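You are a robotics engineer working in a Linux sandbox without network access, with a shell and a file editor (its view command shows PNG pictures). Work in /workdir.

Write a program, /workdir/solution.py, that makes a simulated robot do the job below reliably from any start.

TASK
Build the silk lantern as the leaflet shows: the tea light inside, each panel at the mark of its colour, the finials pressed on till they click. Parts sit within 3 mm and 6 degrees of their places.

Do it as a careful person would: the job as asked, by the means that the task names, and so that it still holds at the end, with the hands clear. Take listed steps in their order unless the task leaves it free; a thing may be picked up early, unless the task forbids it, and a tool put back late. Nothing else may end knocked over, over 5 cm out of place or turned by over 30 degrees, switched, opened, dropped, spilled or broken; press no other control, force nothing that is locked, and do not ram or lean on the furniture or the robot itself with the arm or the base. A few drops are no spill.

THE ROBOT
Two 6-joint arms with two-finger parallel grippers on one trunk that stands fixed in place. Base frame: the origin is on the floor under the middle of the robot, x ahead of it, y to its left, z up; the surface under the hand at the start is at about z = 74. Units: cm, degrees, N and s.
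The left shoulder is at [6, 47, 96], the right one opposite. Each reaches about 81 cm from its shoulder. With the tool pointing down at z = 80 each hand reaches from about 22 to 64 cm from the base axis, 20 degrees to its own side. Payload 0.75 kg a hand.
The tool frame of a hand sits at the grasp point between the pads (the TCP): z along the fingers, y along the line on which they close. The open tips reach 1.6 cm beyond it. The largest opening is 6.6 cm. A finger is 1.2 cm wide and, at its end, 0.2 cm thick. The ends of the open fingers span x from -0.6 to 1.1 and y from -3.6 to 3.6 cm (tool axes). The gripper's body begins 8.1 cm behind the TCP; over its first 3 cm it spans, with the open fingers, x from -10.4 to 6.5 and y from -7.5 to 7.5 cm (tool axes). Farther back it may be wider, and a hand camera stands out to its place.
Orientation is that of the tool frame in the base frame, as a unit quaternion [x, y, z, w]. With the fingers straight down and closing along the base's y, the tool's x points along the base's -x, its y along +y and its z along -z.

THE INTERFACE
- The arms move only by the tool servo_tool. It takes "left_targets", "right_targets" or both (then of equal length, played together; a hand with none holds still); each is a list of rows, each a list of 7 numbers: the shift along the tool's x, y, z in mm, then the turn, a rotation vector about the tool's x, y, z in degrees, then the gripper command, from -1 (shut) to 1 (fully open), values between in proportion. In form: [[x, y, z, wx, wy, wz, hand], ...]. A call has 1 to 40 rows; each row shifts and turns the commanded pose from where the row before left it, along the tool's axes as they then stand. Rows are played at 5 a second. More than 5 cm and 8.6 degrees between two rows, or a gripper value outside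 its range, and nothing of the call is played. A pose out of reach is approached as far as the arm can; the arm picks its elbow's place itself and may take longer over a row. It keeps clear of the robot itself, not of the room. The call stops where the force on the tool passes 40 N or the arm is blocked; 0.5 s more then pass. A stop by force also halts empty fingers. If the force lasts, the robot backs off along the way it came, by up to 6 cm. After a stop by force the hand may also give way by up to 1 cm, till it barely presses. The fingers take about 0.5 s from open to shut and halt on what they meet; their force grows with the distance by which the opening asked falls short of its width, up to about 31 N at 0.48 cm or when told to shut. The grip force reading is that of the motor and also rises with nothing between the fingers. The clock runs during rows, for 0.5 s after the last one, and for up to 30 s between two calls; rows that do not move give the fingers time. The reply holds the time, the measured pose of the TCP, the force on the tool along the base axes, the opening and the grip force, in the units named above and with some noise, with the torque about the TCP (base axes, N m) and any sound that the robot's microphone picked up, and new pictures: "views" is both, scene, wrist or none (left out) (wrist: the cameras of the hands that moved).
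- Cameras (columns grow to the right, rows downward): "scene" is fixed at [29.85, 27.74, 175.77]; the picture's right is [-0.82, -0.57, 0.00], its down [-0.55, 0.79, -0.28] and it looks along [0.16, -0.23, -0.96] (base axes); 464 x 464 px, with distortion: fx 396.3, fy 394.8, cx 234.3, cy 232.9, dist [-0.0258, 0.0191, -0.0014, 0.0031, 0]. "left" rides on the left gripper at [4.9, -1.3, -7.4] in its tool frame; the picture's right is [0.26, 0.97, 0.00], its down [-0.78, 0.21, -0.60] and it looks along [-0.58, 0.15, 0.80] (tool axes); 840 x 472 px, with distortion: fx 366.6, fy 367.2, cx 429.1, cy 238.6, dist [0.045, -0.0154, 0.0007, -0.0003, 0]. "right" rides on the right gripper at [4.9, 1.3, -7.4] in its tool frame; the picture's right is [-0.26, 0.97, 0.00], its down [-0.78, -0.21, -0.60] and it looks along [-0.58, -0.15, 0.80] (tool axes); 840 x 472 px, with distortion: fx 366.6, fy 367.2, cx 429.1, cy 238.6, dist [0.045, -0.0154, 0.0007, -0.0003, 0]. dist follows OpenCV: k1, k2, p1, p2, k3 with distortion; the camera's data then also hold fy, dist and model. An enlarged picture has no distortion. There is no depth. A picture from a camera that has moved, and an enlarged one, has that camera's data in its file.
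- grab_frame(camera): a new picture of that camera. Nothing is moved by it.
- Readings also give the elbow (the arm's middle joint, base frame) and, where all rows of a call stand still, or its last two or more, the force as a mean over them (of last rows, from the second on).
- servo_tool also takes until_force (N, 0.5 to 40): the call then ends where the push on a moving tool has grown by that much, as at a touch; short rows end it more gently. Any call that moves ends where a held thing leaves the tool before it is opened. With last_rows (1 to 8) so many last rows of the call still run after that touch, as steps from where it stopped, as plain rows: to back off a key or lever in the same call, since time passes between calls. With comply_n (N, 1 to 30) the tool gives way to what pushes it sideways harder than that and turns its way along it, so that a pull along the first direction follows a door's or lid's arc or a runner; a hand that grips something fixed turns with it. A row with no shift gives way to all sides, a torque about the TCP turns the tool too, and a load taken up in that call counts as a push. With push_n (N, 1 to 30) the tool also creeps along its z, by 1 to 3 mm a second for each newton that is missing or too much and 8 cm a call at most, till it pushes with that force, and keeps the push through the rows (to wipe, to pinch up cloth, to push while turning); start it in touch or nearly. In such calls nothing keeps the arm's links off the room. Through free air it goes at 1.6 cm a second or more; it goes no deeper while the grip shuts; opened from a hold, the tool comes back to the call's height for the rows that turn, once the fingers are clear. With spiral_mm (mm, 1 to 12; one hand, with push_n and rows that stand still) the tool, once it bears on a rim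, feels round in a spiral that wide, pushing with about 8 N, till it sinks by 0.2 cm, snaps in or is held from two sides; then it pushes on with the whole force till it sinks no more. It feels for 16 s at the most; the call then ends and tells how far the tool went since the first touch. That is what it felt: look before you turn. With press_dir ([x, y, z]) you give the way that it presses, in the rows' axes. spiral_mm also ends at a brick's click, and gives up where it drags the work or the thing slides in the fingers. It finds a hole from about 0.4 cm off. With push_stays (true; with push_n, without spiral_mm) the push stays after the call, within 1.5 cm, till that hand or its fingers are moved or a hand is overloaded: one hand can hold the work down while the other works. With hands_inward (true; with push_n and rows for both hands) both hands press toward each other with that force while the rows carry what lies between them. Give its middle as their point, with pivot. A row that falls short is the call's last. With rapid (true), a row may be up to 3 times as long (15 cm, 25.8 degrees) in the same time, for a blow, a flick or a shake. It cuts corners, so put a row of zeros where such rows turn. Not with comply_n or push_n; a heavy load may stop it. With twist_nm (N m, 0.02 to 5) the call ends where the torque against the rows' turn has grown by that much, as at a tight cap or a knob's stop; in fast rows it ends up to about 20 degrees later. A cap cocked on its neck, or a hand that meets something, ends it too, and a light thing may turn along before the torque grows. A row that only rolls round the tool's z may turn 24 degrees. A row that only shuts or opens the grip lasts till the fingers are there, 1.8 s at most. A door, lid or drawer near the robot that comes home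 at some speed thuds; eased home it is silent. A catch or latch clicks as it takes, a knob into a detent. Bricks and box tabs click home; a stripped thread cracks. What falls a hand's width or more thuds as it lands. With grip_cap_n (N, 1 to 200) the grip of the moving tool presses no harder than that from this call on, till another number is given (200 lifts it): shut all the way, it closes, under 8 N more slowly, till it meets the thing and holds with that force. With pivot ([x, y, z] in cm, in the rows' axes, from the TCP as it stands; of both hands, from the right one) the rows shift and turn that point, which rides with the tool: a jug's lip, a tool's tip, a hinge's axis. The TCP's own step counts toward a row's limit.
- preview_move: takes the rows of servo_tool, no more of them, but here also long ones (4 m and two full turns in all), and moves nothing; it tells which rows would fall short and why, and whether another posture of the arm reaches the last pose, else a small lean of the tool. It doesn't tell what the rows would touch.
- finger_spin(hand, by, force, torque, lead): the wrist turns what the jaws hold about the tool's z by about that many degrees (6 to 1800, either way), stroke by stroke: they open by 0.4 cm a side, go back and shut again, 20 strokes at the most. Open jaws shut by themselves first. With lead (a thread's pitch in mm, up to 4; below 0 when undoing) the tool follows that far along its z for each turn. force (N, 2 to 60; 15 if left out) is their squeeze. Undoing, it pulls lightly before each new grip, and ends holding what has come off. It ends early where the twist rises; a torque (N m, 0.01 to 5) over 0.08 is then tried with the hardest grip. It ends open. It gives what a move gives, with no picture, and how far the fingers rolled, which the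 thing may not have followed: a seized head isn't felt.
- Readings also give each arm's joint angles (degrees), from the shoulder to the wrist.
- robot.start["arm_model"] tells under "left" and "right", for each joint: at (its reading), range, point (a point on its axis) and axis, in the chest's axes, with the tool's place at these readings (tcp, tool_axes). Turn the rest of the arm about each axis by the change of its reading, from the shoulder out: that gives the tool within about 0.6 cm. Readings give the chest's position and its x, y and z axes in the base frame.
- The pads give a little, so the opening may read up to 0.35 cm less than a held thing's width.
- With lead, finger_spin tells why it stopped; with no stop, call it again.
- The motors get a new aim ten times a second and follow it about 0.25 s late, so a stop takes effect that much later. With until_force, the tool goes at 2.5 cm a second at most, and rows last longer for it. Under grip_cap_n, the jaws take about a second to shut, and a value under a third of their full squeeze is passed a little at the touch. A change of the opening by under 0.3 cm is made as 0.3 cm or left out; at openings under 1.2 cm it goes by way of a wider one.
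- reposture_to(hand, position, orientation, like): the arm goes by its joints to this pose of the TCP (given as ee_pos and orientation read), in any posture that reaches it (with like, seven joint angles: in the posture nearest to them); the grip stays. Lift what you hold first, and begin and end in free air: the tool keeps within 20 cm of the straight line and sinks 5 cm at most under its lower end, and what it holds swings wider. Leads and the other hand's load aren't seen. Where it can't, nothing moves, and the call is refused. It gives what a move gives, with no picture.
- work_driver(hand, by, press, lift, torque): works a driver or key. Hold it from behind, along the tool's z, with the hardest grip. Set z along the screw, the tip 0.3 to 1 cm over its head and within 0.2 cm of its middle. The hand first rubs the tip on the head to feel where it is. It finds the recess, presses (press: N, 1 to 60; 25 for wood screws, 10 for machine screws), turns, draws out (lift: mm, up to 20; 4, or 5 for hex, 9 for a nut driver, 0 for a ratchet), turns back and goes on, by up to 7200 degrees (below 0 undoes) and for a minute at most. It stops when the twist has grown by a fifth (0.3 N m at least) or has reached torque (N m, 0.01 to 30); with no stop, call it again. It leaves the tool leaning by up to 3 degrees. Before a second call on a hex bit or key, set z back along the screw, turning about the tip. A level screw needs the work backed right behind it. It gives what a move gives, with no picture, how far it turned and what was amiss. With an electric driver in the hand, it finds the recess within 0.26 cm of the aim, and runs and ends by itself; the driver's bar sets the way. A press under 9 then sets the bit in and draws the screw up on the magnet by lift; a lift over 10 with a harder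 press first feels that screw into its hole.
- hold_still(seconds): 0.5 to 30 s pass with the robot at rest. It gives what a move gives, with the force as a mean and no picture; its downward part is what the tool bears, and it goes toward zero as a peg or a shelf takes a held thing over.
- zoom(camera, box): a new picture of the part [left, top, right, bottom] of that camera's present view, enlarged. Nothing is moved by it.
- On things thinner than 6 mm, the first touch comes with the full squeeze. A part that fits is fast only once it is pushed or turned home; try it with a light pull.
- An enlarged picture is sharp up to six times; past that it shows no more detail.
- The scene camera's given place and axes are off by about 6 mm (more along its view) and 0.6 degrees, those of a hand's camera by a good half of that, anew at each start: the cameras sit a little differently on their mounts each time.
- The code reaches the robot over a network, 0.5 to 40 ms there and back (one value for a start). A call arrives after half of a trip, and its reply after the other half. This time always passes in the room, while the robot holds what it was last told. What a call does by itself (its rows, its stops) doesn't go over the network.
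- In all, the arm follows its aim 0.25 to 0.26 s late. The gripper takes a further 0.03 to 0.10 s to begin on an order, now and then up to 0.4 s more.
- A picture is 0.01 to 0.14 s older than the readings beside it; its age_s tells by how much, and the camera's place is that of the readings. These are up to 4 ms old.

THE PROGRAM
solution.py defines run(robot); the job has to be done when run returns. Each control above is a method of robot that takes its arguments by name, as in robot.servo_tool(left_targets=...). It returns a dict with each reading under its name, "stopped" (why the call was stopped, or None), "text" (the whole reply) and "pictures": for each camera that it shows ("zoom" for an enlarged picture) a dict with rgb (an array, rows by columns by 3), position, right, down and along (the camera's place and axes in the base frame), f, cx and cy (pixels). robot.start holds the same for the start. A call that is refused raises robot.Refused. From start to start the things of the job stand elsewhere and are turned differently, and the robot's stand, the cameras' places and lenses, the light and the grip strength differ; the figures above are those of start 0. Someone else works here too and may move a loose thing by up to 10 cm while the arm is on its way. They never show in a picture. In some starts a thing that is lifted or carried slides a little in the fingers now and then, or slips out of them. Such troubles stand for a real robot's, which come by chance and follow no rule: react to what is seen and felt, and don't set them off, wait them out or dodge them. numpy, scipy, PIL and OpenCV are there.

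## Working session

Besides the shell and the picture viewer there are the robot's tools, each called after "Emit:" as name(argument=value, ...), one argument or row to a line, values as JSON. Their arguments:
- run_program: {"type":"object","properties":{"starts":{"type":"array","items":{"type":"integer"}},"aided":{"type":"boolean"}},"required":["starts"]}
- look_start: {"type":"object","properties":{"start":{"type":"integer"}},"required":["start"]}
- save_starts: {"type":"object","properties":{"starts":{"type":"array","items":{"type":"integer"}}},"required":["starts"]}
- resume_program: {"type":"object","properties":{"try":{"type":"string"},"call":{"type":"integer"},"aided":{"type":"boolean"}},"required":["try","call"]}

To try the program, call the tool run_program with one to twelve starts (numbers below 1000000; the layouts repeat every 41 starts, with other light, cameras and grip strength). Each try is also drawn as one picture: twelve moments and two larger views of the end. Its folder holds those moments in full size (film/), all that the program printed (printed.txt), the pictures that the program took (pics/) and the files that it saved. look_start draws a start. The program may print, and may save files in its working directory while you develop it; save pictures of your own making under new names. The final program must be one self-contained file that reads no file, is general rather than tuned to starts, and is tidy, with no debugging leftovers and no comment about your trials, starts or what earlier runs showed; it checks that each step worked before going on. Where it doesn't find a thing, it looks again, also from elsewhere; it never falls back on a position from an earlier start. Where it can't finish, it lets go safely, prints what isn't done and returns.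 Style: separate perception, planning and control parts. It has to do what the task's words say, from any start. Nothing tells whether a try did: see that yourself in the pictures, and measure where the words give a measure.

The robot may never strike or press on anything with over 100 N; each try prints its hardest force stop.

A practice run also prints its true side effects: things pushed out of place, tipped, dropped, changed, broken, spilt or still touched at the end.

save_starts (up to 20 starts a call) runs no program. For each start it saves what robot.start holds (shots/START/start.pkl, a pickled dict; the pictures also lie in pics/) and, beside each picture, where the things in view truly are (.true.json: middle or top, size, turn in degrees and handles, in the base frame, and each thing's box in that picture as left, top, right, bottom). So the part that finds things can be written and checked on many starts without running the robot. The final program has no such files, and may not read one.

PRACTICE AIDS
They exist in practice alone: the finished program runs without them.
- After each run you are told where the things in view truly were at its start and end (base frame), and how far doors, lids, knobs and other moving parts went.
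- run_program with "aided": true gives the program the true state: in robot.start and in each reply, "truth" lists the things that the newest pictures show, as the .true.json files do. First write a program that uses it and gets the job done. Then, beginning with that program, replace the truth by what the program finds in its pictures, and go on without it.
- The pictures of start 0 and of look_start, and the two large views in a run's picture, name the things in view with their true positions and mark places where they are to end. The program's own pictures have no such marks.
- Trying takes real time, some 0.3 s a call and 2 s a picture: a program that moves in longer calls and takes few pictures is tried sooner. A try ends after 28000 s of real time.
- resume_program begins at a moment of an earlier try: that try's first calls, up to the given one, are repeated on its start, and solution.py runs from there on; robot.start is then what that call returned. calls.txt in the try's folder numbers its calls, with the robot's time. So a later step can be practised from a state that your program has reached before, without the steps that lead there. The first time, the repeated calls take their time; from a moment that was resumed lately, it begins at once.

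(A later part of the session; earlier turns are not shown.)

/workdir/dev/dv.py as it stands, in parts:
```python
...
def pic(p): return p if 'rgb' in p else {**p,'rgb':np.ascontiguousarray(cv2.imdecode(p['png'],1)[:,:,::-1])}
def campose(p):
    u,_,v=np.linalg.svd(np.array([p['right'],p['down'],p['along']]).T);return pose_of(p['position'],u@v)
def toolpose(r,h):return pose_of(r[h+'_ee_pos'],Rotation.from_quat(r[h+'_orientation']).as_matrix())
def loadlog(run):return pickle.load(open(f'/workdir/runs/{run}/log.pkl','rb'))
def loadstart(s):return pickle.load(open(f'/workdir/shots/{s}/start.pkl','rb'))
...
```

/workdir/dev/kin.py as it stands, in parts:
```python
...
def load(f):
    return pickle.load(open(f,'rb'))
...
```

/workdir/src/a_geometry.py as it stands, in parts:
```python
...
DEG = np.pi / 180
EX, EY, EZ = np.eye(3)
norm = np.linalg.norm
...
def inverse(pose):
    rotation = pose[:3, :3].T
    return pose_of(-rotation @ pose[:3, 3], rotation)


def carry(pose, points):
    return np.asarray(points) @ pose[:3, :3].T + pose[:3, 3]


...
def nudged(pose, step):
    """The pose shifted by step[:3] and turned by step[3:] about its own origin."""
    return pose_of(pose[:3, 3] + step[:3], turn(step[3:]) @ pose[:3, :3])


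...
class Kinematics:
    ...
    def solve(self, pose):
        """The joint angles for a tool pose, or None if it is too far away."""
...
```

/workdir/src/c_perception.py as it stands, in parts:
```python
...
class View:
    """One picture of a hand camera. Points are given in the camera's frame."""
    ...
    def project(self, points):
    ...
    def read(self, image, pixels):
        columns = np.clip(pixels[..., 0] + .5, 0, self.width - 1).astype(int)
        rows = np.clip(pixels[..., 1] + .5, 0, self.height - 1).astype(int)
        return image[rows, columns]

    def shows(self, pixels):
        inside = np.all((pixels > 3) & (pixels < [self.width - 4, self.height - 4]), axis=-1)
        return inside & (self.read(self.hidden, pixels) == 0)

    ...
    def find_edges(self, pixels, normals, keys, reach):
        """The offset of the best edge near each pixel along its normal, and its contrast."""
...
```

```bash
cd /workdir; cat src/b_shapes.py; cat src/c_perception.py
```

```text
# =============================================================================
# Shapes
# =============================================================================

TABLE = 74.0
PLATE_TOP, SEAT, ROD_TOP, ROD_SPOT = 1.8, 1.4, 12.65, 5.0
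POST_HEIGHT, PANEL_HEIGHT, PANEL_HALF = 9.5, 9.0, 4.25
FRAME_THICK, BOARD_THICK = 0.8, 0.8
COLOURS = ("yellow", "red", "black", "blue")

# Directions in log RGB in which a material stands out from what is around it.
BRIGHT = np.ones(3) / 3
STANDS_OUT = {"gold": np.array([.5, .3, -.8]), "yellow": np.array([.3, .5, -.8]),
              "red": np.array([.8, -.6, -.2]), "blue": np.array([-.7, -.1, .8]),
              "black": -BRIGHT}
ANY = np.zeros(3)


def square(half, x=0., y=0., half_y=None):
    return np.array([[1, -1], [1, 1], [-1, 1], [-1, -1]]) * [half, half_y or half] + [x, y]


class Shape:
    """A thing's edges, coloured spots and solid boxes, in its own frame.

    Each edge sample knows the two faces that meet there, which tell from where it is seen,
    and may know on which side of it the colour is stronger in the direction of its key.
    """

    SPACING = 0.2
    FIELDS = ("point", "tangent", "face1", "face2", "side", "key", "crease", "length", "line")

    def __init__(self):
        self.rows, self.boxes, self.spots = [], [], []

    def edge(self, start, end, face1, face2, key=ANY, side=None, crease=True, line=None):
        start, end = np.array(start, float), np.array(end, float)
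        length = norm(end - start)
        count = int(np.ceil(length / self.SPACING))
        side = -(face1 + face2) if side is None else side
        line = len(self.rows) if line is None else line
        for part in (np.arange(count) + .5) / count:
            self.rows.append((start + part * (end - start), (end - start) / length, face1, face2,
                              side, key, crease, length / count, line))

    def prism(self, outline, bottom, top, frame=np.eye(4), key=ANY, crease=True, foot=True):
        """Edges of an upright prism; its outline runs anticlockwise, a hole's clockwise."""
        corners, up = carry(frame, np.c_[outline, np.zeros(len(outline))]), frame[:3, 2]
        walls = np.cross(np.roll(corners, -1, axis=0) - corners, up)
        walls /= norm(walls, axis=1, keepdims=True)
        for i, (a, b) in enumerate(zip(corners, np.roll(corners, -1, axis=0))):
            self.edge(a + top * up, b + top * up, up, walls[i], key, crease=crease)
            if foot:
                self.edge(a + bottom * up, b + bottom * up, -up, walls[i], key, crease=crease)
            if np.cross(walls[i - 1], walls[i]) @ up > 0:
                self.edge(a + bottom * up, a + top * up, walls[i - 1], walls[i], key,
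                          crease=crease)

    def decal(self, corners, face, key):
        """A flat outline, anticlockwise about its face, with the key stronger inside."""
        for a, b in zip(corners, np.roll(corners, -1, axis=0)):
            self.edge(a, b, face, face, key, side=np.cross(face, b - a))

    def ring(self, centre, radius, face, key=ANY):
        angles = np.linspace(0, 2 * np.pi, 12 + int(20 * radius), endpoint=False)
        across = turn(EX * np.pi) if face[2] < 0 else np.eye(3)
        corners = centre + radius * 1.005 * np.c_[np.cos(angles), np.sin(angles), 0 * angles] @ across
        first = len(self.rows)
        for i, (a, b) in enumerate(zip(corners, np.roll(corners, -1, axis=0))):
            self.edge(a, b, face, face, key, np.cross(face, b - a), line=first + 4 * i // len(angles))

    def lathe(self, profile, x=0., y=0., key=ANY, creases=(), sides=48):
        """A turned body; the profile lists (radius, height) from the bottom up."""
        profile, first = np.array(profile, float), len(self.rows)
        slopes = np.diff(profile, axis=0)
        slopes /= norm(slopes, axis=1, keepdims=True)

        def at(i, angle):
            return [x + profile[i, 0] * np.cos(angle), y + profile[i, 0] * np.sin(angle), profile[i, 1]]

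        def face(i, angle):
            return np.array([slopes[i, 1] * np.cos(angle), slopes[i, 1] * np.sin(angle), -slopes[i, 0]])

        half = np.pi / sides
        for angle in np.arange(sides) * 2 * half:
            for i in range(len(slopes)):
                if slopes[i, 1] > 0:
                    self.edge(at(i, angle), at(i + 1, angle), face(i, angle - half),
                              face(i, angle + half), key, crease=False)
                if i:
                    self.edge(at(i, angle), at(i, angle + 2 * half), face(i - 1, angle + half),
                              face(i, angle + half), key, crease=i in creases,
                              line=first + 4 * i + int(angle / np.pi * 2))

    def box(self, centre, half, frame=np.eye(4)):
        self.boxes.append((carry(frame, centre), np.abs(frame[:3, :3] @ half)))

    def paint(self, material, points, face=ANY):
        self.spots += [(point, face, material) for point in np.array(points, float)]

    def finish(self):
        for name, column in zip(self.FIELDS, zip(*self.rows)):
            setattr(self, name, np.array(column))
        self.boxes = np.array(self.boxes).reshape(-1, 2, 3)
        low, high = self.point.min(axis=0), self.point.max(axis=0)
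        self.middle, self.radius = (low + high) / 2, norm(high - low) / 2
        return self


QUARTERS = [spin(EZ, k * np.pi / 2) for k in range(4)]


def at_height(outline, z):
    return np.c_[outline, np.full(len(outline), z)]


def base_shape():
    shape = Shape()
    shape.prism(square(7.4), 0, PLATE_TOP)
    shape.box((0, 0, PLATE_TOP / 2), (7.4, 7.4, PLATE_TOP / 2))
    shape.ring(EZ * PLATE_TOP, 2.05, EZ)
    for quarter in QUARTERS:
        mark = PLATE_TOP + .03
        shape.decal(carry(quarter, at_height(square(.85, 6.45, 0, 2.15), mark)), EZ, BRIGHT)
        shape.decal(carry(quarter, at_height(square(.7, 6.45, 0, 2.0), mark)), EZ, -BRIGHT)
        shape.decal(carry(quarter, at_height(square(1.18, ROD_SPOT, ROD_SPOT), PLATE_TOP)), EZ, ANY)
        x, y, _ = carry(quarter, (ROD_SPOT, ROD_SPOT, 0))
        shape.lathe([(.3, PLATE_TOP), (.3, ROD_TOP - .1), (.2, ROD_TOP), (0, ROD_TOP)], x, y,
                    creases=(2,), sides=20)
        shape.box((x, y, ROD_TOP / 2), (.26, .26, ROD_TOP / 2))
        shape.paint("brown", carry(quarter, at_height(
            [(3, 0), (2.5, 2.5), (6.7, 3), (6.7, -3), (6.8, 6.8), (0.8, 0.8)], PLATE_TOP)))
        shape.paint("not brown", carry(quarter, [(6.45, 0, mark), (6.45, 1.2, mark), (6.45, -1.2, mark)]))
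    return shape.finish()


def post_shape():
    shape, half, groove, core = Shape(), 1.1, .21, .7
    side = at_height([(half, -half), (half, -groove), (core, -groove), (core, groove), (half, groove)], 0)
    outline = np.vstack([carry(quarter, side) for quarter in QUARTERS])[:, :2]
    shape.prism(outline, 0, POST_HEIGHT)
    shape.box((0, 0, POST_HEIGHT / 2), (core, core, POST_HEIGHT / 2))
    for z, face in ((POST_HEIGHT, EZ), (0, -EZ)):
        shape.ring(EZ * z, .37, face, -BRIGHT)
        shape.paint("shade", [(0, 0, z)] * 3, face)
        shape.paint("wood", at_height(square(.7), z), face)
    for quarter in QUARTERS:
        wing, face = (half - groove) / 2, quarter[:3, 0]
        shape.box((half - wing, half - wing, POST_HEIGHT / 2), (wing, wing, POST_HEIGHT / 2), quarter)
        for z in (2, 5, 8):
            shape.paint("wood", carry(quarter, [(half, .65, z), (half, -.65, z)]), face)
            shape.paint("shade", carry(quarter, [(half - .1, 0, z)]), face)
    return shape.finish()


def panel_shape(colour):
    shape, middle, border = Shape(), PANEL_HEIGHT / 2, .8
    upright = spin(EX, np.pi / 2)
    shape.prism(square(PANEL_HALF, 0, middle, middle), -.15, .15, upright, STANDS_OUT[colour], False)
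    for frame in (upright, spin(EZ, np.pi) @ upright):
        window = at_height(square(PANEL_HALF - border, 0, middle, middle - border), .15)
        shape.decal(carry(frame, window), frame[:3, 2], -STANDS_OUT[colour])
    shape.box((0, 0, middle), (PANEL_HALF, .15, middle))
    rim, top = PANEL_HALF - border / 2, PANEL_HEIGHT - border / 2
    shape.paint(colour, [(x, 0, top) for x in np.linspace(-rim, rim, 7)])
    shape.paint(colour, [(x, 0, z) for x in (-rim, rim) for z in (2, 4.5, 7)])
    return shape.finish()


def frame_shape():
    shape = Shape()
    shape.prism(square(6.6), 0, FRAME_THICK)
    shape.prism(square(3.6)[::-1], 0, FRAME_THICK)
    for quarter in QUARTERS:
        shape.ring(carry(quarter, (ROD_SPOT, ROD_SPOT, FRAME_THICK)), .38, EZ)
        shape.box((5.1, 0, FRAME_THICK / 2), (1.5, 6.6, FRAME_THICK / 2), quarter)
        shape.paint("brown", carry(quarter, at_height(
            [(4.2, 0), (6, 0), (4.2, 3), (6, 3), (4.2, -3), (6, -3), (6, 6)], FRAME_THICK)))
        shape.paint("not brown", carry(quarter, at_height([(2.2, 0), (2, 2)], FRAME_THICK)))
    return shape.finish()


def finial_shape():
    shape = Shape()
    shape.lathe([(0, 0), (.9, 0), (.9, 1.4), (.76, 1.8), (.4, 2.1), (0, 2.1)], key=STANDS_OUT["gold"])
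    shape.box((0, 0, 1.0), (.7, .7, 1.0))
    shape.paint("gold", [(0, 0, .5), (0, 0, 1), (0, 0, 1.6), *at_height(square(.4), 1)])
    return shape.finish()


def light_shape():
    shape = Shape()
    shape.lathe([(0, 0), (1.9, 0), (1.9, 1.9), (0, 1.9)], creases=(1, 2))
    shape.box((0, 0, .95), (1.5, 1.5, .95))
    shape.box((0, 0, 2.8), (.3, .3, 1.0))
    shape.paint("white", [*at_height(square(.9), 1.9), *at_height(square(1.1), .8)])
    shape.paint("flame", [(0, 0, 2.7), (0, 0, 3.1)])
    return shape.finish()


def board_shape(half_x, half_y):
    shape = Shape()
    shape.prism(square(half_x, half_y=half_y), 0, BOARD_THICK, foot=False)
    shape.box((0, 0, BOARD_THICK / 2), (half_x, half_y, BOARD_THICK / 2))
    for margin, material in ((-.9, "wood"), (1.5, "not wood")):
        corners = square(half_x + margin, half_y=half_y + margin)
        for part in (0, .25, .5, .75):
            shape.paint(material, at_height(corners + part * (np.roll(corners, 1, 0) - corners), BOARD_THICK))
    return shape.finish()


class Hand:
    """The gripper in its tool frame."""

    TIP = 1.6
    # A finger from its tip to its knuckle: z, the least and the greatest x, its thickness.
    SECTIONS = np.array([(1.55, -.3, .68, .08), (-4.1, -2.33, 1.88, 2.45)])
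    KNUCKLE = np.array([(-4.1, -2.33, 1.9, 2.45), (-4.7, -2.6, 2.6, 2.45), (-5.3, -2.8, 2.85, 2.45),
                        (-6.2, -3.1, 2.6, 2.45)])

    @staticmethod
    def corners(sections, gap, side):
        return np.array([(x, side * (gap / 2 + y), z) for z, low, high, thick in sections
                         for x in (low, high) for y in (0, thick)])

    @classmethod
    def outline(cls, gap):
        """The edges of the fingers that stand against the background in the hand's camera."""
        shape = Shape()
        for side in (1, -1):
            far, _, near, outer, far_end, _, _, outer_end = cls.corners(cls.SECTIONS, gap, side)
            for a, b, into in ((outer, outer + .7 * (outer_end - outer), -EX), (far, near, -EZ),
                               (far, far + .7 * (far_end - far), EY * side)):
                shape.edge(a, b, EX - EZ, EX - EZ, -BRIGHT, side=into)
        return shape.finish()


# =============================================================================
# Perception
# =============================================================================

class View:
    """One picture of a hand camera. Points are given in the camera's frame."""

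    BINS = 8

    def __init__(self, picture):
        self.rgb = picture["rgb"]
        self.height, self.width = self.rgb.shape[:2]
        self.focal = np.array([picture["f"], picture.get("fy", picture["f"])])
        self.centre = np.array([picture["cx"], picture["cy"]]) - .5
        self.dist = np.array(picture.get("dist", np.zeros(5)), float)
        self.linear = ((np.arange(256, dtype=np.float32) / 255) ** 2.2)[self.rgb]
        self.log = np.log(cv2.GaussianBlur(self.rgb.astype(np.float32), (0, 0), 1.) + 12)
        self.hidden = np.zeros((self.height, self.width), np.uint8)
        self.cache = {}

    def project(self, points):
        k1, k2, p1, p2, _ = self.dist
        depth = np.maximum(points[..., 2], .3)
        x, y = points[..., 0] / depth, points[..., 1] / depth
        r2 = np.minimum(x * x + y * y, 2.)
        gain = 1 + r2 * (k1 + r2 * k2)
        bent = np.stack([x * gain + 2 * p1 * x * y + p2 * (r2 + 2 * x * x),
                         y * gain + p1 * (r2 + 2 * y * y) + 2 * p2 * x * y], axis=-1)
        return bent * self.focal + self.centre

    def jacobian(self, points, origin):
        """Pixels per step of the body that carries the points, shape (n, 2, 6)."""
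        shifts = (self.project(points[:, None] + 1e-3 * np.eye(3)) - self.project(points)[:, None]) / 1e-3
        shifts = shifts.transpose(0, 2, 1)
        return np.concatenate([shifts, np.cross((points - origin)[:, None], shifts)], axis=2)

    def cover(self, points):
        hull = cv2.convexHull(np.clip(self.project(points), -5000, 5000).astype(np.int32))
        cv2.fillConvexPoly(self.hidden, hull, 1)
        cv2.polylines(self.hidden, [hull], True, 1, 9)

    def read(self, image, pixels):
        columns = np.clip(pixels[..., 0] + .5, 0, self.width - 1).astype(int)
        rows = np.clip(pixels[..., 1] + .5, 0, self.height - 1).astype(int)
        return image[rows, columns]

    def shows(self, pixels):
        inside = np.all((pixels > 3) & (pixels < [self.width - 4, self.height - 4]), axis=-1)
        return inside & (self.read(self.hidden, pixels) == 0)

    def edge_distances(self):
        """For each of several directions, the distance to the nearest edge across it."""
        if "edges" not in self.cache:
            dx, dy = (cv2.Sobel(self.log, cv2.CV_32F, *order, scale=1000 / 8) for order in ((1, 0), (0, 1)))
            edges = (cv2.Canny(dx.astype(np.int16), dy.astype(np.int16), 14, 30, L2gradient=True) > 0)
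            edges &= self.hidden == 0
            doubled = np.arctan2(2 * (dx * dy)[edges].sum(1), (dx * dx - dy * dy)[edges].sum(1))
            maps = np.ones((self.BINS, self.height, self.width), np.uint8)
            for k in range(self.BINS):
                maps[k][edges] = np.abs(wrapped(doubled / 2 - k * np.pi / self.BINS, np.pi)) > 22 * DEG
            self.cache["edges"] = np.array([cv2.distanceTransform(m, cv2.DIST_L2, 3) for m in maps])
        return self.cache["edges"]

    def find_edges(self, pixels, normals, keys, reach):
        """The offset of the best edge near each pixel along its normal, and its contrast."""
        offsets = np.arange(-np.ceil(reach) - 3, np.ceil(reach) + 3.1, .5)
        tangents = normals[:, ::-1] * [1, -1]
        line = pixels[:, None] + offsets[:, None] * normals[:, None]
        profile = np.mean([cv2.remap(self.linear, (line + along * tangents[:, None]).astype(np.float32),
                                     None, cv2.INTER_LINEAR, borderMode=cv2.BORDER_REPLICATE)
                           for along in (-1.5, -.5, .5, 1.5)], axis=0)
        slope = gaussian_filter1d(profile, 1.5, axis=1, order=1)
        level = gaussian_filter1d(profile, 3., axis=1) + .012
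        relative, keyed = slope / level, np.any(keys, axis=1)[:, None]
        contrast = np.where(keyed, np.einsum("nkc,nc->nk", relative, keys), norm(relative, axis=2) / 3 ** .5)
        peaks = (contrast >= np.roll(contrast, 1, axis=1)) & (contrast >= np.roll(contrast, -1, axis=1))
        merit = np.sqrt(np.maximum(contrast, 0)) * np.exp(-(offsets / reach) ** 2)
        merit *= peaks & (np.abs(offsets) <= reach + .5)
        best, rows = np.clip(merit.argmax(axis=1), 4, len(offsets) - 5), np.arange(len(pixels))
        # Blur acts on linear light, so that is where the edge's exact place is taken from.
        direction = np.where(keyed, keys, relative[rows, best]) / level[rows, best]
        rise = np.einsum("nkc,nc->nk", slope, direction)
        near = best[:, None] + np.arange(-2, 3)
        top = near[rows, rise[rows[:, None], near].argmax(axis=1)]
        before, peak, after = rise[rows, top - 1], rise[rows, top], rise[rows, top + 1]
        fraction = np.clip(.5 * (before - after) / np.minimum(before - 2 * peak + after, -1e-9), -1, 1)
        return offsets[top] + .5 * fraction, np.where(merit.max(axis=1) > 0, contrast[rows, best], 0)


def blocked(eye, points, boxes, shrink):
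    """Which points lie behind one of the boxes, seen from the eye."""
    rays = points - eye
    rays = np.where(np.abs(rays) < 1e-9, 1e-9, rays)[:, None]
    half = boxes[:, 1] - shrink
    first, second = (boxes[:, 0] - half - eye) / rays, (boxes[:, 0] + half - eye) / rays
    enter, leave = np.minimum(first, second).max(axis=2), np.maximum(first, second).min(axis=2)
    return np.any((enter < leave) & (enter < 1) & (leave > 0), axis=1)


Fit = namedtuple("Fit", "pose information pull seen matched")


class Fitter:
    """Fits one shape to one view. Poses are in the camera's frame."""

    def __init__(self, view, shape, others=()):
        self.view, self.shape, self.others = view, shape, others

    def in_sight(self, pose, points):
        """Which of the shape's points nothing hides."""
        seen = carry(pose, points)
        clear = self.view.shows(self.view.project(seen)) & (seen[:, 2] > 1.5)
        bodies = [(self.shape, pose, .04)] + [(shape, place, -.04) for shape, place in self.others]
        for shape, place, shrink in bodies:
            if len(shape.boxes) and clear.any():
                back = inverse(place)
                clear[clear] = ~blocked(back[:3, 3], carry(back, seen[clear]), shape.boxes, shrink)
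        return clear

    def samples(self, pose):
        """The edge samples to be seen, their keys, and the pixels of edge each stands for."""
        shape = self.shape
        sight = inverse(pose)[:3, 3] - shape.point
        front1, front2 = np.sum(sight * shape.face1, axis=1) > 0, np.sum(sight * shape.face2, axis=1) > 0
        index = np.flatnonzero((front1 != front2) | (front1 & shape.crease))
        index = index[self.in_sight(pose, shape.point[index])]
        ends = [self.view.project(carry(pose, shape.point[index] + sign * shape.length[index, None]
                                        * shape.tangent[index] / 2)) for sign in (1, -1)]
        lengths = norm(ends[0] - ends[1], axis=1)
        strides = np.floor(np.cumsum(np.minimum(lengths, 3)) / 3)
        keep = np.diff(strides, prepend=0) > 0
        index, lengths = index[keep], np.maximum(lengths[keep], 3)
        flat = np.all(shape.face1[index] == shape.face2[index], axis=1)
        keyed = flat | (front1 != front2)[index]
        return index, shape.key[index] * keyed[:, None], lengths

    def traces(self, pose, index):
        """Pixels, edge normals (towards the keyed side) and Jacobians of some samples."""
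        points = carry(pose, self.shape.point[index])
        jacobian = self.view.jacobian(points, pose[:3, 3])
        tangents, sides = (np.einsum("nij,nj->ni", jacobian[:, :, :3], vectors[index] @ pose[:3, :3].T)
                           for vectors in (self.shape.tangent, self.shape.side))
        normals = tangents[:, ::-1] * [1, -1] / (norm(tangents, axis=1, keepdims=True) + 1e-9)
        normals *= np.where(np.sum(normals * sides, axis=1) < 0, -1, 1)[:, None]
        return self.view.project(points), normals, jacobian

    def search(self, prior, spread, rng):
        """A few poses within the prior's spread at which the outline lies on edges."""
        index, _, lengths = self.samples(prior)
        if len(index) < 6:
            return []
        index = index[np.searchsorted(np.cumsum(lengths), (np.arange(130) + .5) / 130 * lengths.sum())]
        _, _, jacobian = self.traces(prior, index)
        root = np.linalg.cholesky(spread + 1e-10 * np.eye(6))
        pixels_per_sigma, axes = np.linalg.svd((jacobian @ root).reshape(-1, 6) / len(index) ** .5,
                                               full_matrices=False)[1:]
        if pixels_per_sigma[0] < 1.2:
            return [prior]
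        root = root @ axes.T
        cloud = rng.normal(size=(int(np.clip(400 * pixels_per_sigma[0], 1200, 6000)), 6)) * 1.3
        blur = max(2., .45 * pixels_per_sigma[0])
        while True:
            scores = self.chamfer(prior, index, cloud @ root.T, blur) - .004 * np.sum(cloud ** 2, axis=1)
            cloud = cloud[np.argsort(-scores)]
            leaders = cloud[distinct(cloud[:400] * pixels_per_sigma, blur, 40)]
            if blur < 1.6:
                break
            blur *= .62
            jitter = np.minimum(blur / (pixels_per_sigma + 1e-9), .6)
            parents = leaders[(rng.random(1000) ** 2 * len(leaders)).astype(int)]
            cloud = np.vstack([leaders, parents + rng.normal(size=parents.shape) * jitter * .7])
        leaders = leaders[distinct(leaders * pixels_per_sigma, 3., 3)]
        return [prior] + [nudged(prior, root @ leader) for leader in leaders]

    def chamfer(self, pose, index, steps, blur):
        """How well the samples lie on edges of their direction after each of the steps."""
        view, normals = self.view, self.traces(pose, index)[1]
        bins = np.round(np.arctan2(normals[:, 1], normals[:, 0]) / np.pi * view.BINS).astype(int) % view.BINS
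        turns = Rotation.from_rotvec(steps[:, 3:]).as_matrix() @ pose[:3, :3]
        points = self.shape.point[index] @ turns.transpose(0, 2, 1) + (pose[:3, 3] + steps[:, :3])[:, None]
        pixels = view.project(points.astype(np.float32))
        columns = np.clip(pixels[..., 0] + .5, 0, view.width - 1).astype(int)
        rows = np.clip(pixels[..., 1] + .5, 0, view.height - 1).astype(int)
        closeness = 1 / (1 + (view.edge_distances()[bins, rows, columns] / blur) ** 2)
        return np.where(view.shows(pixels), closeness, .3).mean(axis=1)

    def refine(self, pose, prior, spread):
        """Pulls the shape onto the nearest edges; the result is a likelihood about the prior."""
        stiffness = np.linalg.inv(spread + 1e-10 * np.eye(6))
        for stage, reach in enumerate((3.5, 2.5, 2., 1.5)):
            if stage in (0, 2):
                index, keys, lengths = self.samples(pose)
                if len(index) < 6:
                    return None
            pixels, normals, jacobian = self.traces(pose, index)
            offsets, contrast = self.view.find_edges(pixels, normals, keys, reach)
            rows = np.einsum("ni,nij->nj", normals, jacobian)
            trust = contrast ** 2 / (contrast ** 2 + .012 ** 2)
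            away, step = step_between(prior, pose), np.zeros(6)
            for tolerance in (reach, .6 * reach, .45 * reach):
                weights = trust / (1 + ((offsets - rows @ step) / tolerance) ** 2) ** 2
                # The samples of one line share their bias, so a long line counts for little more.
                shared = np.bincount(self.shape.line[index], weights)[self.shape.line[index]]
                weights /= .4 ** 2 + shared * .2 ** 2
                information = (rows.T * weights) @ rows
                pull = (rows.T * weights) @ offsets
                step = np.linalg.solve(information + stiffness, pull - stiffness @ away)
            pose = nudged(pose, step)
        hits = trust * np.exp(-.5 * ((offsets - rows @ step) / .8) ** 2)
        self.debug = pixels, hits, offsets - rows @ step, index, contrast
        return Fit(pose, information, pull + information @ away, lengths.sum(), hits @ lengths / lengths.sum())

    def locate(self, prior, spread, rng):
        """The best fit within the prior's spread, or None if too little would be in sight."""
        stiffness = np.linalg.inv(spread + 1e-10 * np.eye(6))

        def merit(fit):
            away = step_between(prior, fit.pose)
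            return fit.matched - .004 * away @ stiffness @ away

        fits = [self.refine(pose, prior, spread) for pose in self.search(prior, spread, rng)]
        return max(filter(None, fits), key=merit, default=None)


def distinct(points, spacing, most):
    """Indices of the first points that keep the spacing from those before them."""
    free, chosen = np.ones(len(points), bool), []
    while free.any() and len(chosen) < most:
        chosen.append(free.argmax())
        free &= norm(points - points[chosen[-1]], axis=1) > spacing
    return chosen
```

```bash
cd /workdir; cat dev/dv.py dev/rec.py; cat tmp/t1.py; ls runs
```

```text
import sys,pickle,json,time,os
for f in sorted(os.listdir('/workdir/src')):
    if f.endswith('.py') and f[0] in os.environ.get('PARTS','abcdefgh'): exec(compile(open('/workdir/src/'+f).read(),'/workdir/src/'+f,'exec'))
np.set_printoptions(precision=3,suppress=True,linewidth=220)
def pic(p): return p if 'rgb' in p else {**p,'rgb':np.ascontiguousarray(cv2.imdecode(p['png'],1)[:,:,::-1])}
def campose(p):
    u,_,v=np.linalg.svd(np.array([p['right'],p['down'],p['along']]).T);return pose_of(p['position'],u@v)
def toolpose(r,h):return pose_of(r[h+'_ee_pos'],Rotation.from_quat(r[h+'_orientation']).as_matrix())
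def loadlog(run):return pickle.load(open(f'/workdir/runs/{run}/log.pkl','rb'))
def loadstart(s):return pickle.load(open(f'/workdir/shots/{s}/start.pkl','rb'))
def truth(s):
    T={}
    for c in('scene','left','right'):
        for t in json.load(open(f'/workdir/shots/{s%41}/pics/000_{c}.true.json'))['things']:T[(t['name'],tuple(t['centre']))]=t
    return list(T.values())
def dots(im,px,hits,z=1):
    for p,h in zip(px,hits):cv2.circle(im,tuple(np.round(((p+.5)*z-.5)*16).astype(int).tolist()),14,(0,255,0) if h>.4 else (0,0,255),-1,cv2.LINE_AA,4)
def sheet(ims,cols,out,scale=1):
    ims=list(ims);ims+=[ims[0]*0]*(-len(ims)%cols);im=np.vstack([np.hstack(ims[i:i+cols]) for i in range(0,len(ims),cols)])
    cv2.imwrite(out,im if scale==1 else cv2.resize(im,None,fx=scale,fy=scale,interpolation=cv2.INTER_AREA))
def label(im,s,y=16):cv2.putText(im,s,(4,y),0,.55,(0,0,0),3);cv2.putText(im,s,(4,y),0,.55,(255,255,0),1)

import pickle, time, os
class Recorder:
    """Development wrapper: logs every call with its pictures."""
    def __init__(s,robot):
        s.r=robot; s.Refused=robot.Refused; s.start=robot.start; s.log=[]; s.keep('start',{},robot.start); s.t0=time.time(); s.inside=0
    def keep(s,name,kw,rep):
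        d={k:v for k,v in rep.items() if k!='pictures'}
        d['pictures']={c:{**{k:v for k,v in p.items() if k!='rgb'},'png':cv2.imencode('.png',p['rgb'][:,:,::-1],[cv2.IMWRITE_PNG_COMPRESSION,1])[1]} for c,p in rep.get('pictures',{}).items()}
        s.log.append((name,kw,d))
    def __getattr__(s,name):
        def call(**kw):
            t=time.time(); rep=getattr(s.r,name)(**kw); rep['real']=time.time()-t; s.inside+=rep['real']; s.keep(name,kw,rep); return rep
        return call
    def save(s):
        pickle.dump(s.log,open('log.pkl','wb')); print('calls',len(s.log),'pictures',sum(len(r['pictures']) for n,k,r in s.log),'real %.0f s, in calls %.0f s'%(time.time()-s.t0,s.inside))
exec(open('dev/dv.py').read())
rng=np.random.default_rng(0);ims=[];D={'left':[],'right':[]};t=time.time();G=[]
for s in range(41):
    d=loadstart(s)
    for h in('left','right'):
        p=d['pictures'][h];v=View(p);M=inverse(toolpose(d,h))@campose(p);prior=inverse(M)
        f=Fitter(v,Hand.outline(d[h+'_finger_gap']));fit=f.locate(prior,np.diag(np.r_[[.3]*3,[.4*DEG]*3]**2),rng)
        st=step_between(np.eye(4),M@fit.pose);D[h].append(np.r_[st[:3],st[3:]/DEG,fit.matched]);G.append(M[:3,3])
        if s<3:
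            f.refine(fit.pose,prior,np.eye(6));im=v.rgb[:,:,::-1].copy();dots(im,*f.debug[:2]);ims.append(im)
            for sd in(1,-1):
                for S in(Hand.SECTIONS,Hand.KNUCKLE):v.cover(carry(fit.pose,Hand.corners(S,d[h+'_finger_gap'],sd)))
            cv2.drawContours(im,cv2.findContours(v.hidden,0,1)[0],-1,(255,0,255))
print(time.time()-t,np.std(G[::2],0))
for h in D:print(h,np.mean(D[h],0),np.std(D[h],0),np.sort(np.array(D[h])[:,6]))
sheet(ims,2,'tmp/a.png')
004_start0
005_start0
006_start0
007_start1
009_start2
009_start20
010_start2
010_start20
011_start20
```

View /workdir/start0/pics/000_scene.png

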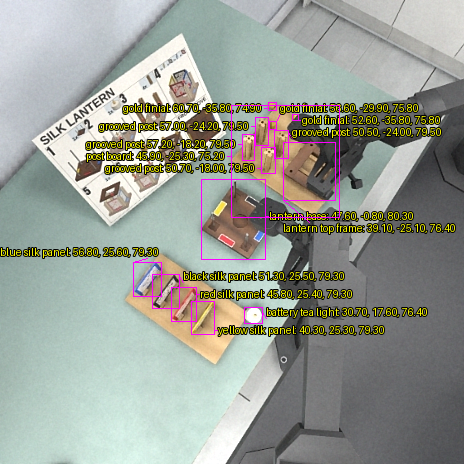

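View /workdir/shots/0/pics/000_left.png

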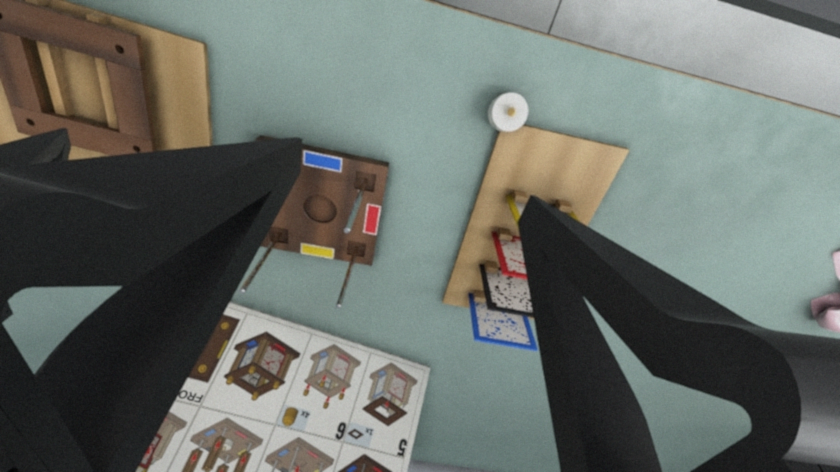

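```bash
cd /workdir; python3 -c "
import json
for c in ('scene','left','right'):
    d=json.load(open(f'shots/0/pics/000_{c}.true.json'))
    print(c,d.keys())
    if c=='scene':
        for t in d['things']: print({k:v for k,v in t.items() if k!='box'})
"; ls runs/006_start0 runs/006_start0/pics | head -80
```

```text
scene dict_keys(['time_s', 'things'])
{'name': 'lantern base', 'centre': [47.6, -0.8, 80.3], 'size': [14.8, 14.8, 12.6], 'yaw': -178.0, 'tilt': 0, 'foot_top_z': [74.0, 86.6]}
{'name': 'grooved post', 'centre': [50.7, -18.0, 79.5], 'size': [2.2, 2.2, 9.5], 'yaw': -92.0, 'tilt': 0, 'foot_top_z': [74.8, 84.3]}
{'name': 'grooved post', 'centre': [57.2, -18.2, 79.5], 'size': [2.2, 2.2, 9.5], 'yaw': -92.0, 'tilt': 0, 'foot_top_z': [74.8, 84.3]}
{'name': 'grooved post', 'centre': [50.5, -24.0, 79.5], 'size': [2.2, 2.2, 9.5], 'yaw': -92.0, 'tilt': 0, 'foot_top_z': [74.8, 84.3]}
{'name': 'grooved post', 'centre': [57.0, -24.2, 79.5], 'size': [2.2, 2.2, 9.5], 'yaw': -92.0, 'tilt': 0, 'foot_top_z': [74.8, 84.3]}
{'name': 'battery tea light', 'centre': [30.7, 17.6, 76.4], 'size': [3.8, 3.8, 3.8], 'yaw': 99.0, 'tilt': 18, 'foot_top_z': [73.9, 78.8]}
{'name': 'red silk panel', 'centre': [45.8, 25.4, 79.3], 'size': [8.5, 0.3, 9.0], 'yaw': -89.0, 'tilt': 2, 'foot_top_z': [74.8, 83.8]}
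{'name': 'blue silk panel', 'centre': [56.8, 25.6, 79.3], 'size': [8.5, 0.3, 9.0], 'yaw': -89.0, 'tilt': 2, 'foot_top_z': [74.8, 83.8]}
{'name': 'black silk panel', 'centre': [51.3, 25.5, 79.3], 'size': [8.5, 0.3, 9.0], 'yaw': -89.0, 'tilt': 2, 'foot_top_z': [74.8, 83.8]}
{'name': 'yellow silk panel', 'centre': [40.3, 25.3, 79.3], 'size': [8.5, 0.3, 9.0], 'yaw': -89.0, 'tilt': 2, 'foot_top_z': [74.8, 83.8]}
{'name': 'lantern top frame', 'centre': [39.1, -25.1, 76.4], 'size': [13.2, 13.2, 0.8], 'yaw': -92.0, 'tilt': 0, 'foot_top_z': [76.0, 76.8]}
{'name': 'gold finial', 'centre': [52.0, -28.4, 75.8], 'size': [1.8, 1.8, 2.1], 'yaw': 79.0, 'tilt': 0, 'foot_top_z': [74.8, 76.9]}
{'name': 'gold finial', 'centre': [56.6, -29.9, 75.8], 'size': [1.8, 1.8, 2.1], 'yaw': 88.0, 'tilt': 0, 'foot_top_z': [74.8, 76.9]}
{'name': 'gold finial', 'centre': [52.6, -35.8, 75.8], 'size': [1.8, 1.8, 2.1], 'yaw': -164.0, 'tilt': 0, 'foot_top_z': [74.8, 76.9]}
{'name': 'gold finial', 'centre': [60.7, -35.8, 74.9], 'size': [1.8, 1.8, 2.1], 'yaw': -90.0, 'tilt': 90, 'foot_top_z': [73.6, 76.2]}
{'name': 'post board', 'centre': [45.9, -25.3, 75.2], 'size': [23.0, 28.0, 2.4], 'yaw': -92.0, 'tilt': 0, 'foot_top_z': [74.0, 76.4]}
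left dict_keys(['time_s', 'things'])
right dict_keys(['time_s', 'things'])
runs/006_start0:
calls.txt
film
film.png
log.pkl
pics
printed.txt
solution.py

runs/006_start0/pics:
000_left.json
000_left.png
000_right.json
000_right.png
000_scene.json
000_scene.png
002_right.json
002_right.png
003_zoom.json
003_zoom.png
004_zoom.json
004_zoom.png
005_zoom.json
005_zoom.png
006_zoom.json
006_zoom.png
007_right.json
007_right.png
009_zoom.json
009_zoom.png
010_zoom.json
010_zoom.png
011_zoom.json
011_zoom.png
012_right.json
012_right.png
013_zoom.json
013_zoom.png
014_right.json
014_right.png
016_zoom.json
016_zoom.png
017_zoom.json
017_zoom.png
018_right.json
018_right.png
019_zoom.json
019_zoom.png
020_zoom.json
020_zoom.png
021_right.json
021_right.png
023_zoom.json
023_zoom.png
024_zoom.json
024_zoom.png
025_right.json
025_right.png
026_zoom.json
026_zoom.png
027_zoom.json
027_zoom.png
028_right.json
028_right.png
030_zoom.json
030_zoom.png
031_right.json
031_right.png
032_zoom.json
032_zoom.png
035_left.json
035_left.png
036_zoom.json
036_zoom.png
037_zoom.json
037_zoom.png
038_left.json
038_left.png
039_zoom.json
039_zoom.png
```

```bash
cd /workdir; cat > tmp/t2.py <<'EOF'
exec(open('dev/dv.py').read())
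from scipy.optimize import least_squares
# gather silhouette points of the three finger edges
sets=[]
for s in range(41):
    d=loadstart(s)
    for h in('left','right'):sets.append(((s,h),d['pictures'][h],d,h))
for run,s in(('009_start2',2),('009_start20',20)):
    L=loadlog(run)
    for h,r in(('left',range(4,9)),('right',range(137,142))):
        for i in r:
            if h in L[i][2]['pictures']:sets.append(((s,h),pic(L[i][2]['pictures'][h]),L[i][2],h))
print(len(sets),[d[h+'_finger_gap'] for k,p,d,h in sets[82:]])
def lines(P,gap,side):
    far=np.array([P[0],0,P[2]]);near=np.array([P[1],P[3],P[2]])
    fe=np.array([P[4],P[5],-2.5]);oe=np.array([P[6],P[7],-2.5]);o0=np.array([P[8],P[9],P[2]]);f0=np.array([P[10],P[11],P[2]])
    f=lambda p:np.array([p[0],side*(gap/2+p[1]),p[2]])
    return [(f(o0),f(oe),-EX),(f(far),f(near),-EZ),(f(f0),f(fe),EY*side)]
P=np.array([-.12,.85,1.6,.05,-1.55,.25,1.7,1.8,.85,.08,-.12,0])
keys=sorted(set(k for k,*_ in sets));mount={k:np.zeros(6) for k in keys}
views=[View(p) for k,p,d,h in sets]
for v in views:v.log=None
for it,reach in enumerate((14,6,3,2)):
    obs=[]
    for (k,p,d,h),v in zip(sets,views):
        M=inverse(toolpose(d,h))@campose(p);gap=d[h+'_finger_gap']
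        if gap<.3:continue
        T=inverse(M)@nudged(np.eye(4),mount[k])
        for side in(1,-1):
            for j,(a,b,into) in enumerate(lines(P,gap,side)):
                t=np.linspace(.12,.9,14 if j!=1 else 4)[:,None];pts=carry(T,a+t*(b-a));px=v.project(pts)
                tg=v.project(carry(T,a+(t+.01)*(b-a)))-px;n=tg[:,::-1]*[1,-1];n/=norm(n,axis=1,keepdims=True)
                n*=np.sign(np.sum(n*(v.project(pts+.01*T[:3,:3]@into)-px),1))[:,None]
                o,c=v.find_edges(px,n,np.tile(-BRIGHT,(len(px),1)),reach);ok=(c>.08)&v.shows(px)
                if ok.sum()>1:
                    u=cv2.undistortPoints((px+o[:,None]*n)[ok][:,None],np.array([[v.focal[0],0,v.centre[0]],[0,v.focal[1],v.centre[1]],[0,0,1]]),v.dist)[:,0]
                    obs.append((k,M,gap,side,j,np.c_[u,np.ones(len(u))]))
    def res(P,m,ob):
        k,M,gap,side,j,u=ob;T=inverse(M)@nudged(np.eye(4),m);a,b,_=lines(P,gap,side)[j];l=np.cross(carry(T,a),carry(T,b));return u@l/norm(l[:2])*367
    sig=np.r_[[.2]*3,[.3*DEG]*3]
    for rep in range(4):
        n=12+6*len(keys);H=np.zeros((n,n));g=np.zeros(n);R=[]
        for ob in obs:
            m=mount[ob[0]];r=res(P,m,ob);J=np.array([(res(P+1e-4*e,m,ob)-r)/1e-4 for e in np.eye(12)]+[(res(P,m+1e-5*e,ob)-r)/1e-5 for e in np.eye(6)]).T
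            w=1/(1+(r/(reach*.4))**2)**2/(.3**2*len(r));ix=np.r_[0:12,12+6*keys.index(ob[0])+np.arange(6)]
            H[np.ix_(ix,ix)]+=J.T*w@J;g[ix]-=J.T*w@r;R.append((ob[4],np.median(np.abs(r))))
        for i,k in enumerate(keys):
            ix=12+6*i+np.arange(6);H[ix,ix]+=1/sig**2;g[ix]-=mount[k]/sig**2
        H[np.arange(12),np.arange(12)]+=4
        st=np.linalg.solve(H,g);P=P+st[:12]
        for i,k in enumerate(keys):mount[k]=mount[k]+st[12+6*i:18+6*i]
    R=np.array(R);print(P,[np.median(R[R[:,0]==j,1]).round(2) for j in range(3)],len(obs))
print(np.sqrt(np.diag(np.linalg.inv(H)))[:12])
A=np.array(list(mount.values()))/np.r_[1,1,1,DEG,DEG,DEG];print(A.mean(0),A.std(0))
for k in((2,'left'),(2,'right'),(20,'left'),(20,'right')):print(k,mount[k]/np.r_[1,1,1,DEG,DEG,DEG])
pickle.dump((P,mount),open('tmp/fingers.pkl','wb'))
EOF
time python3 tmp/t2.py
```

```text
102 [6.61, 4.59, 2.6, 1.29, 0.0, 6.61, 4.59, 2.6, 1.29, 0.0, 6.59, 4.59, 2.59, 1.29, 0.0, 6.59, 4.59, 2.59, 1.29, 0.0]
[ 0.056  0.854  1.698 -0.006 -1.538  0.31   1.645  1.921  0.711  0.394 -0.189 -0.003] [np.float64(0.48), np.float64(0.35), np.float64(0.47)] 531
[-0.81   0.854  1.699  0.002 -1.638  0.37   1.658  1.904  0.76   0.243 -0.193 -0.013] [np.float64(0.18), np.float64(0.17), np.float64(0.19)] 530
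[-0.471  0.854  1.685  0.002 -1.671  0.389  1.649  1.934  0.77   0.229 -0.207 -0.005] [np.float64(0.13), np.float64(0.13), np.float64(0.1)] 509
[-0.637  0.854  1.65  -0.005 -1.663  0.389  1.646  1.93   0.789  0.195 -0.189 -0.015] [np.float64(0.13), np.float64(0.17), np.float64(0.1)] 501
[0.482 0.5   0.024 0.004 0.028 0.008 0.025 0.035 0.024 0.031 0.025 0.006]
[-0.    -0.006 -0.     0.014  0.001  0.027] [0.199 0.166 0.333 0.238 0.109 0.307]
(2, 'left') [ 0.145 -0.027  0.018 -0.05   0.082  0.27 ]
(2, 'right') [-0.267 -0.049  0.455  1.08  -0.023 -0.446]
(20, 'left') [ 0.107 -0.324  0.479  0.149  0.21  -0.837]
(20, 'right') [ 0.087  0.289 -0.176  0.512 -0.326 -0.002]
real	0m22.757s
user	0m20.904s
sys	0m1.911s
```

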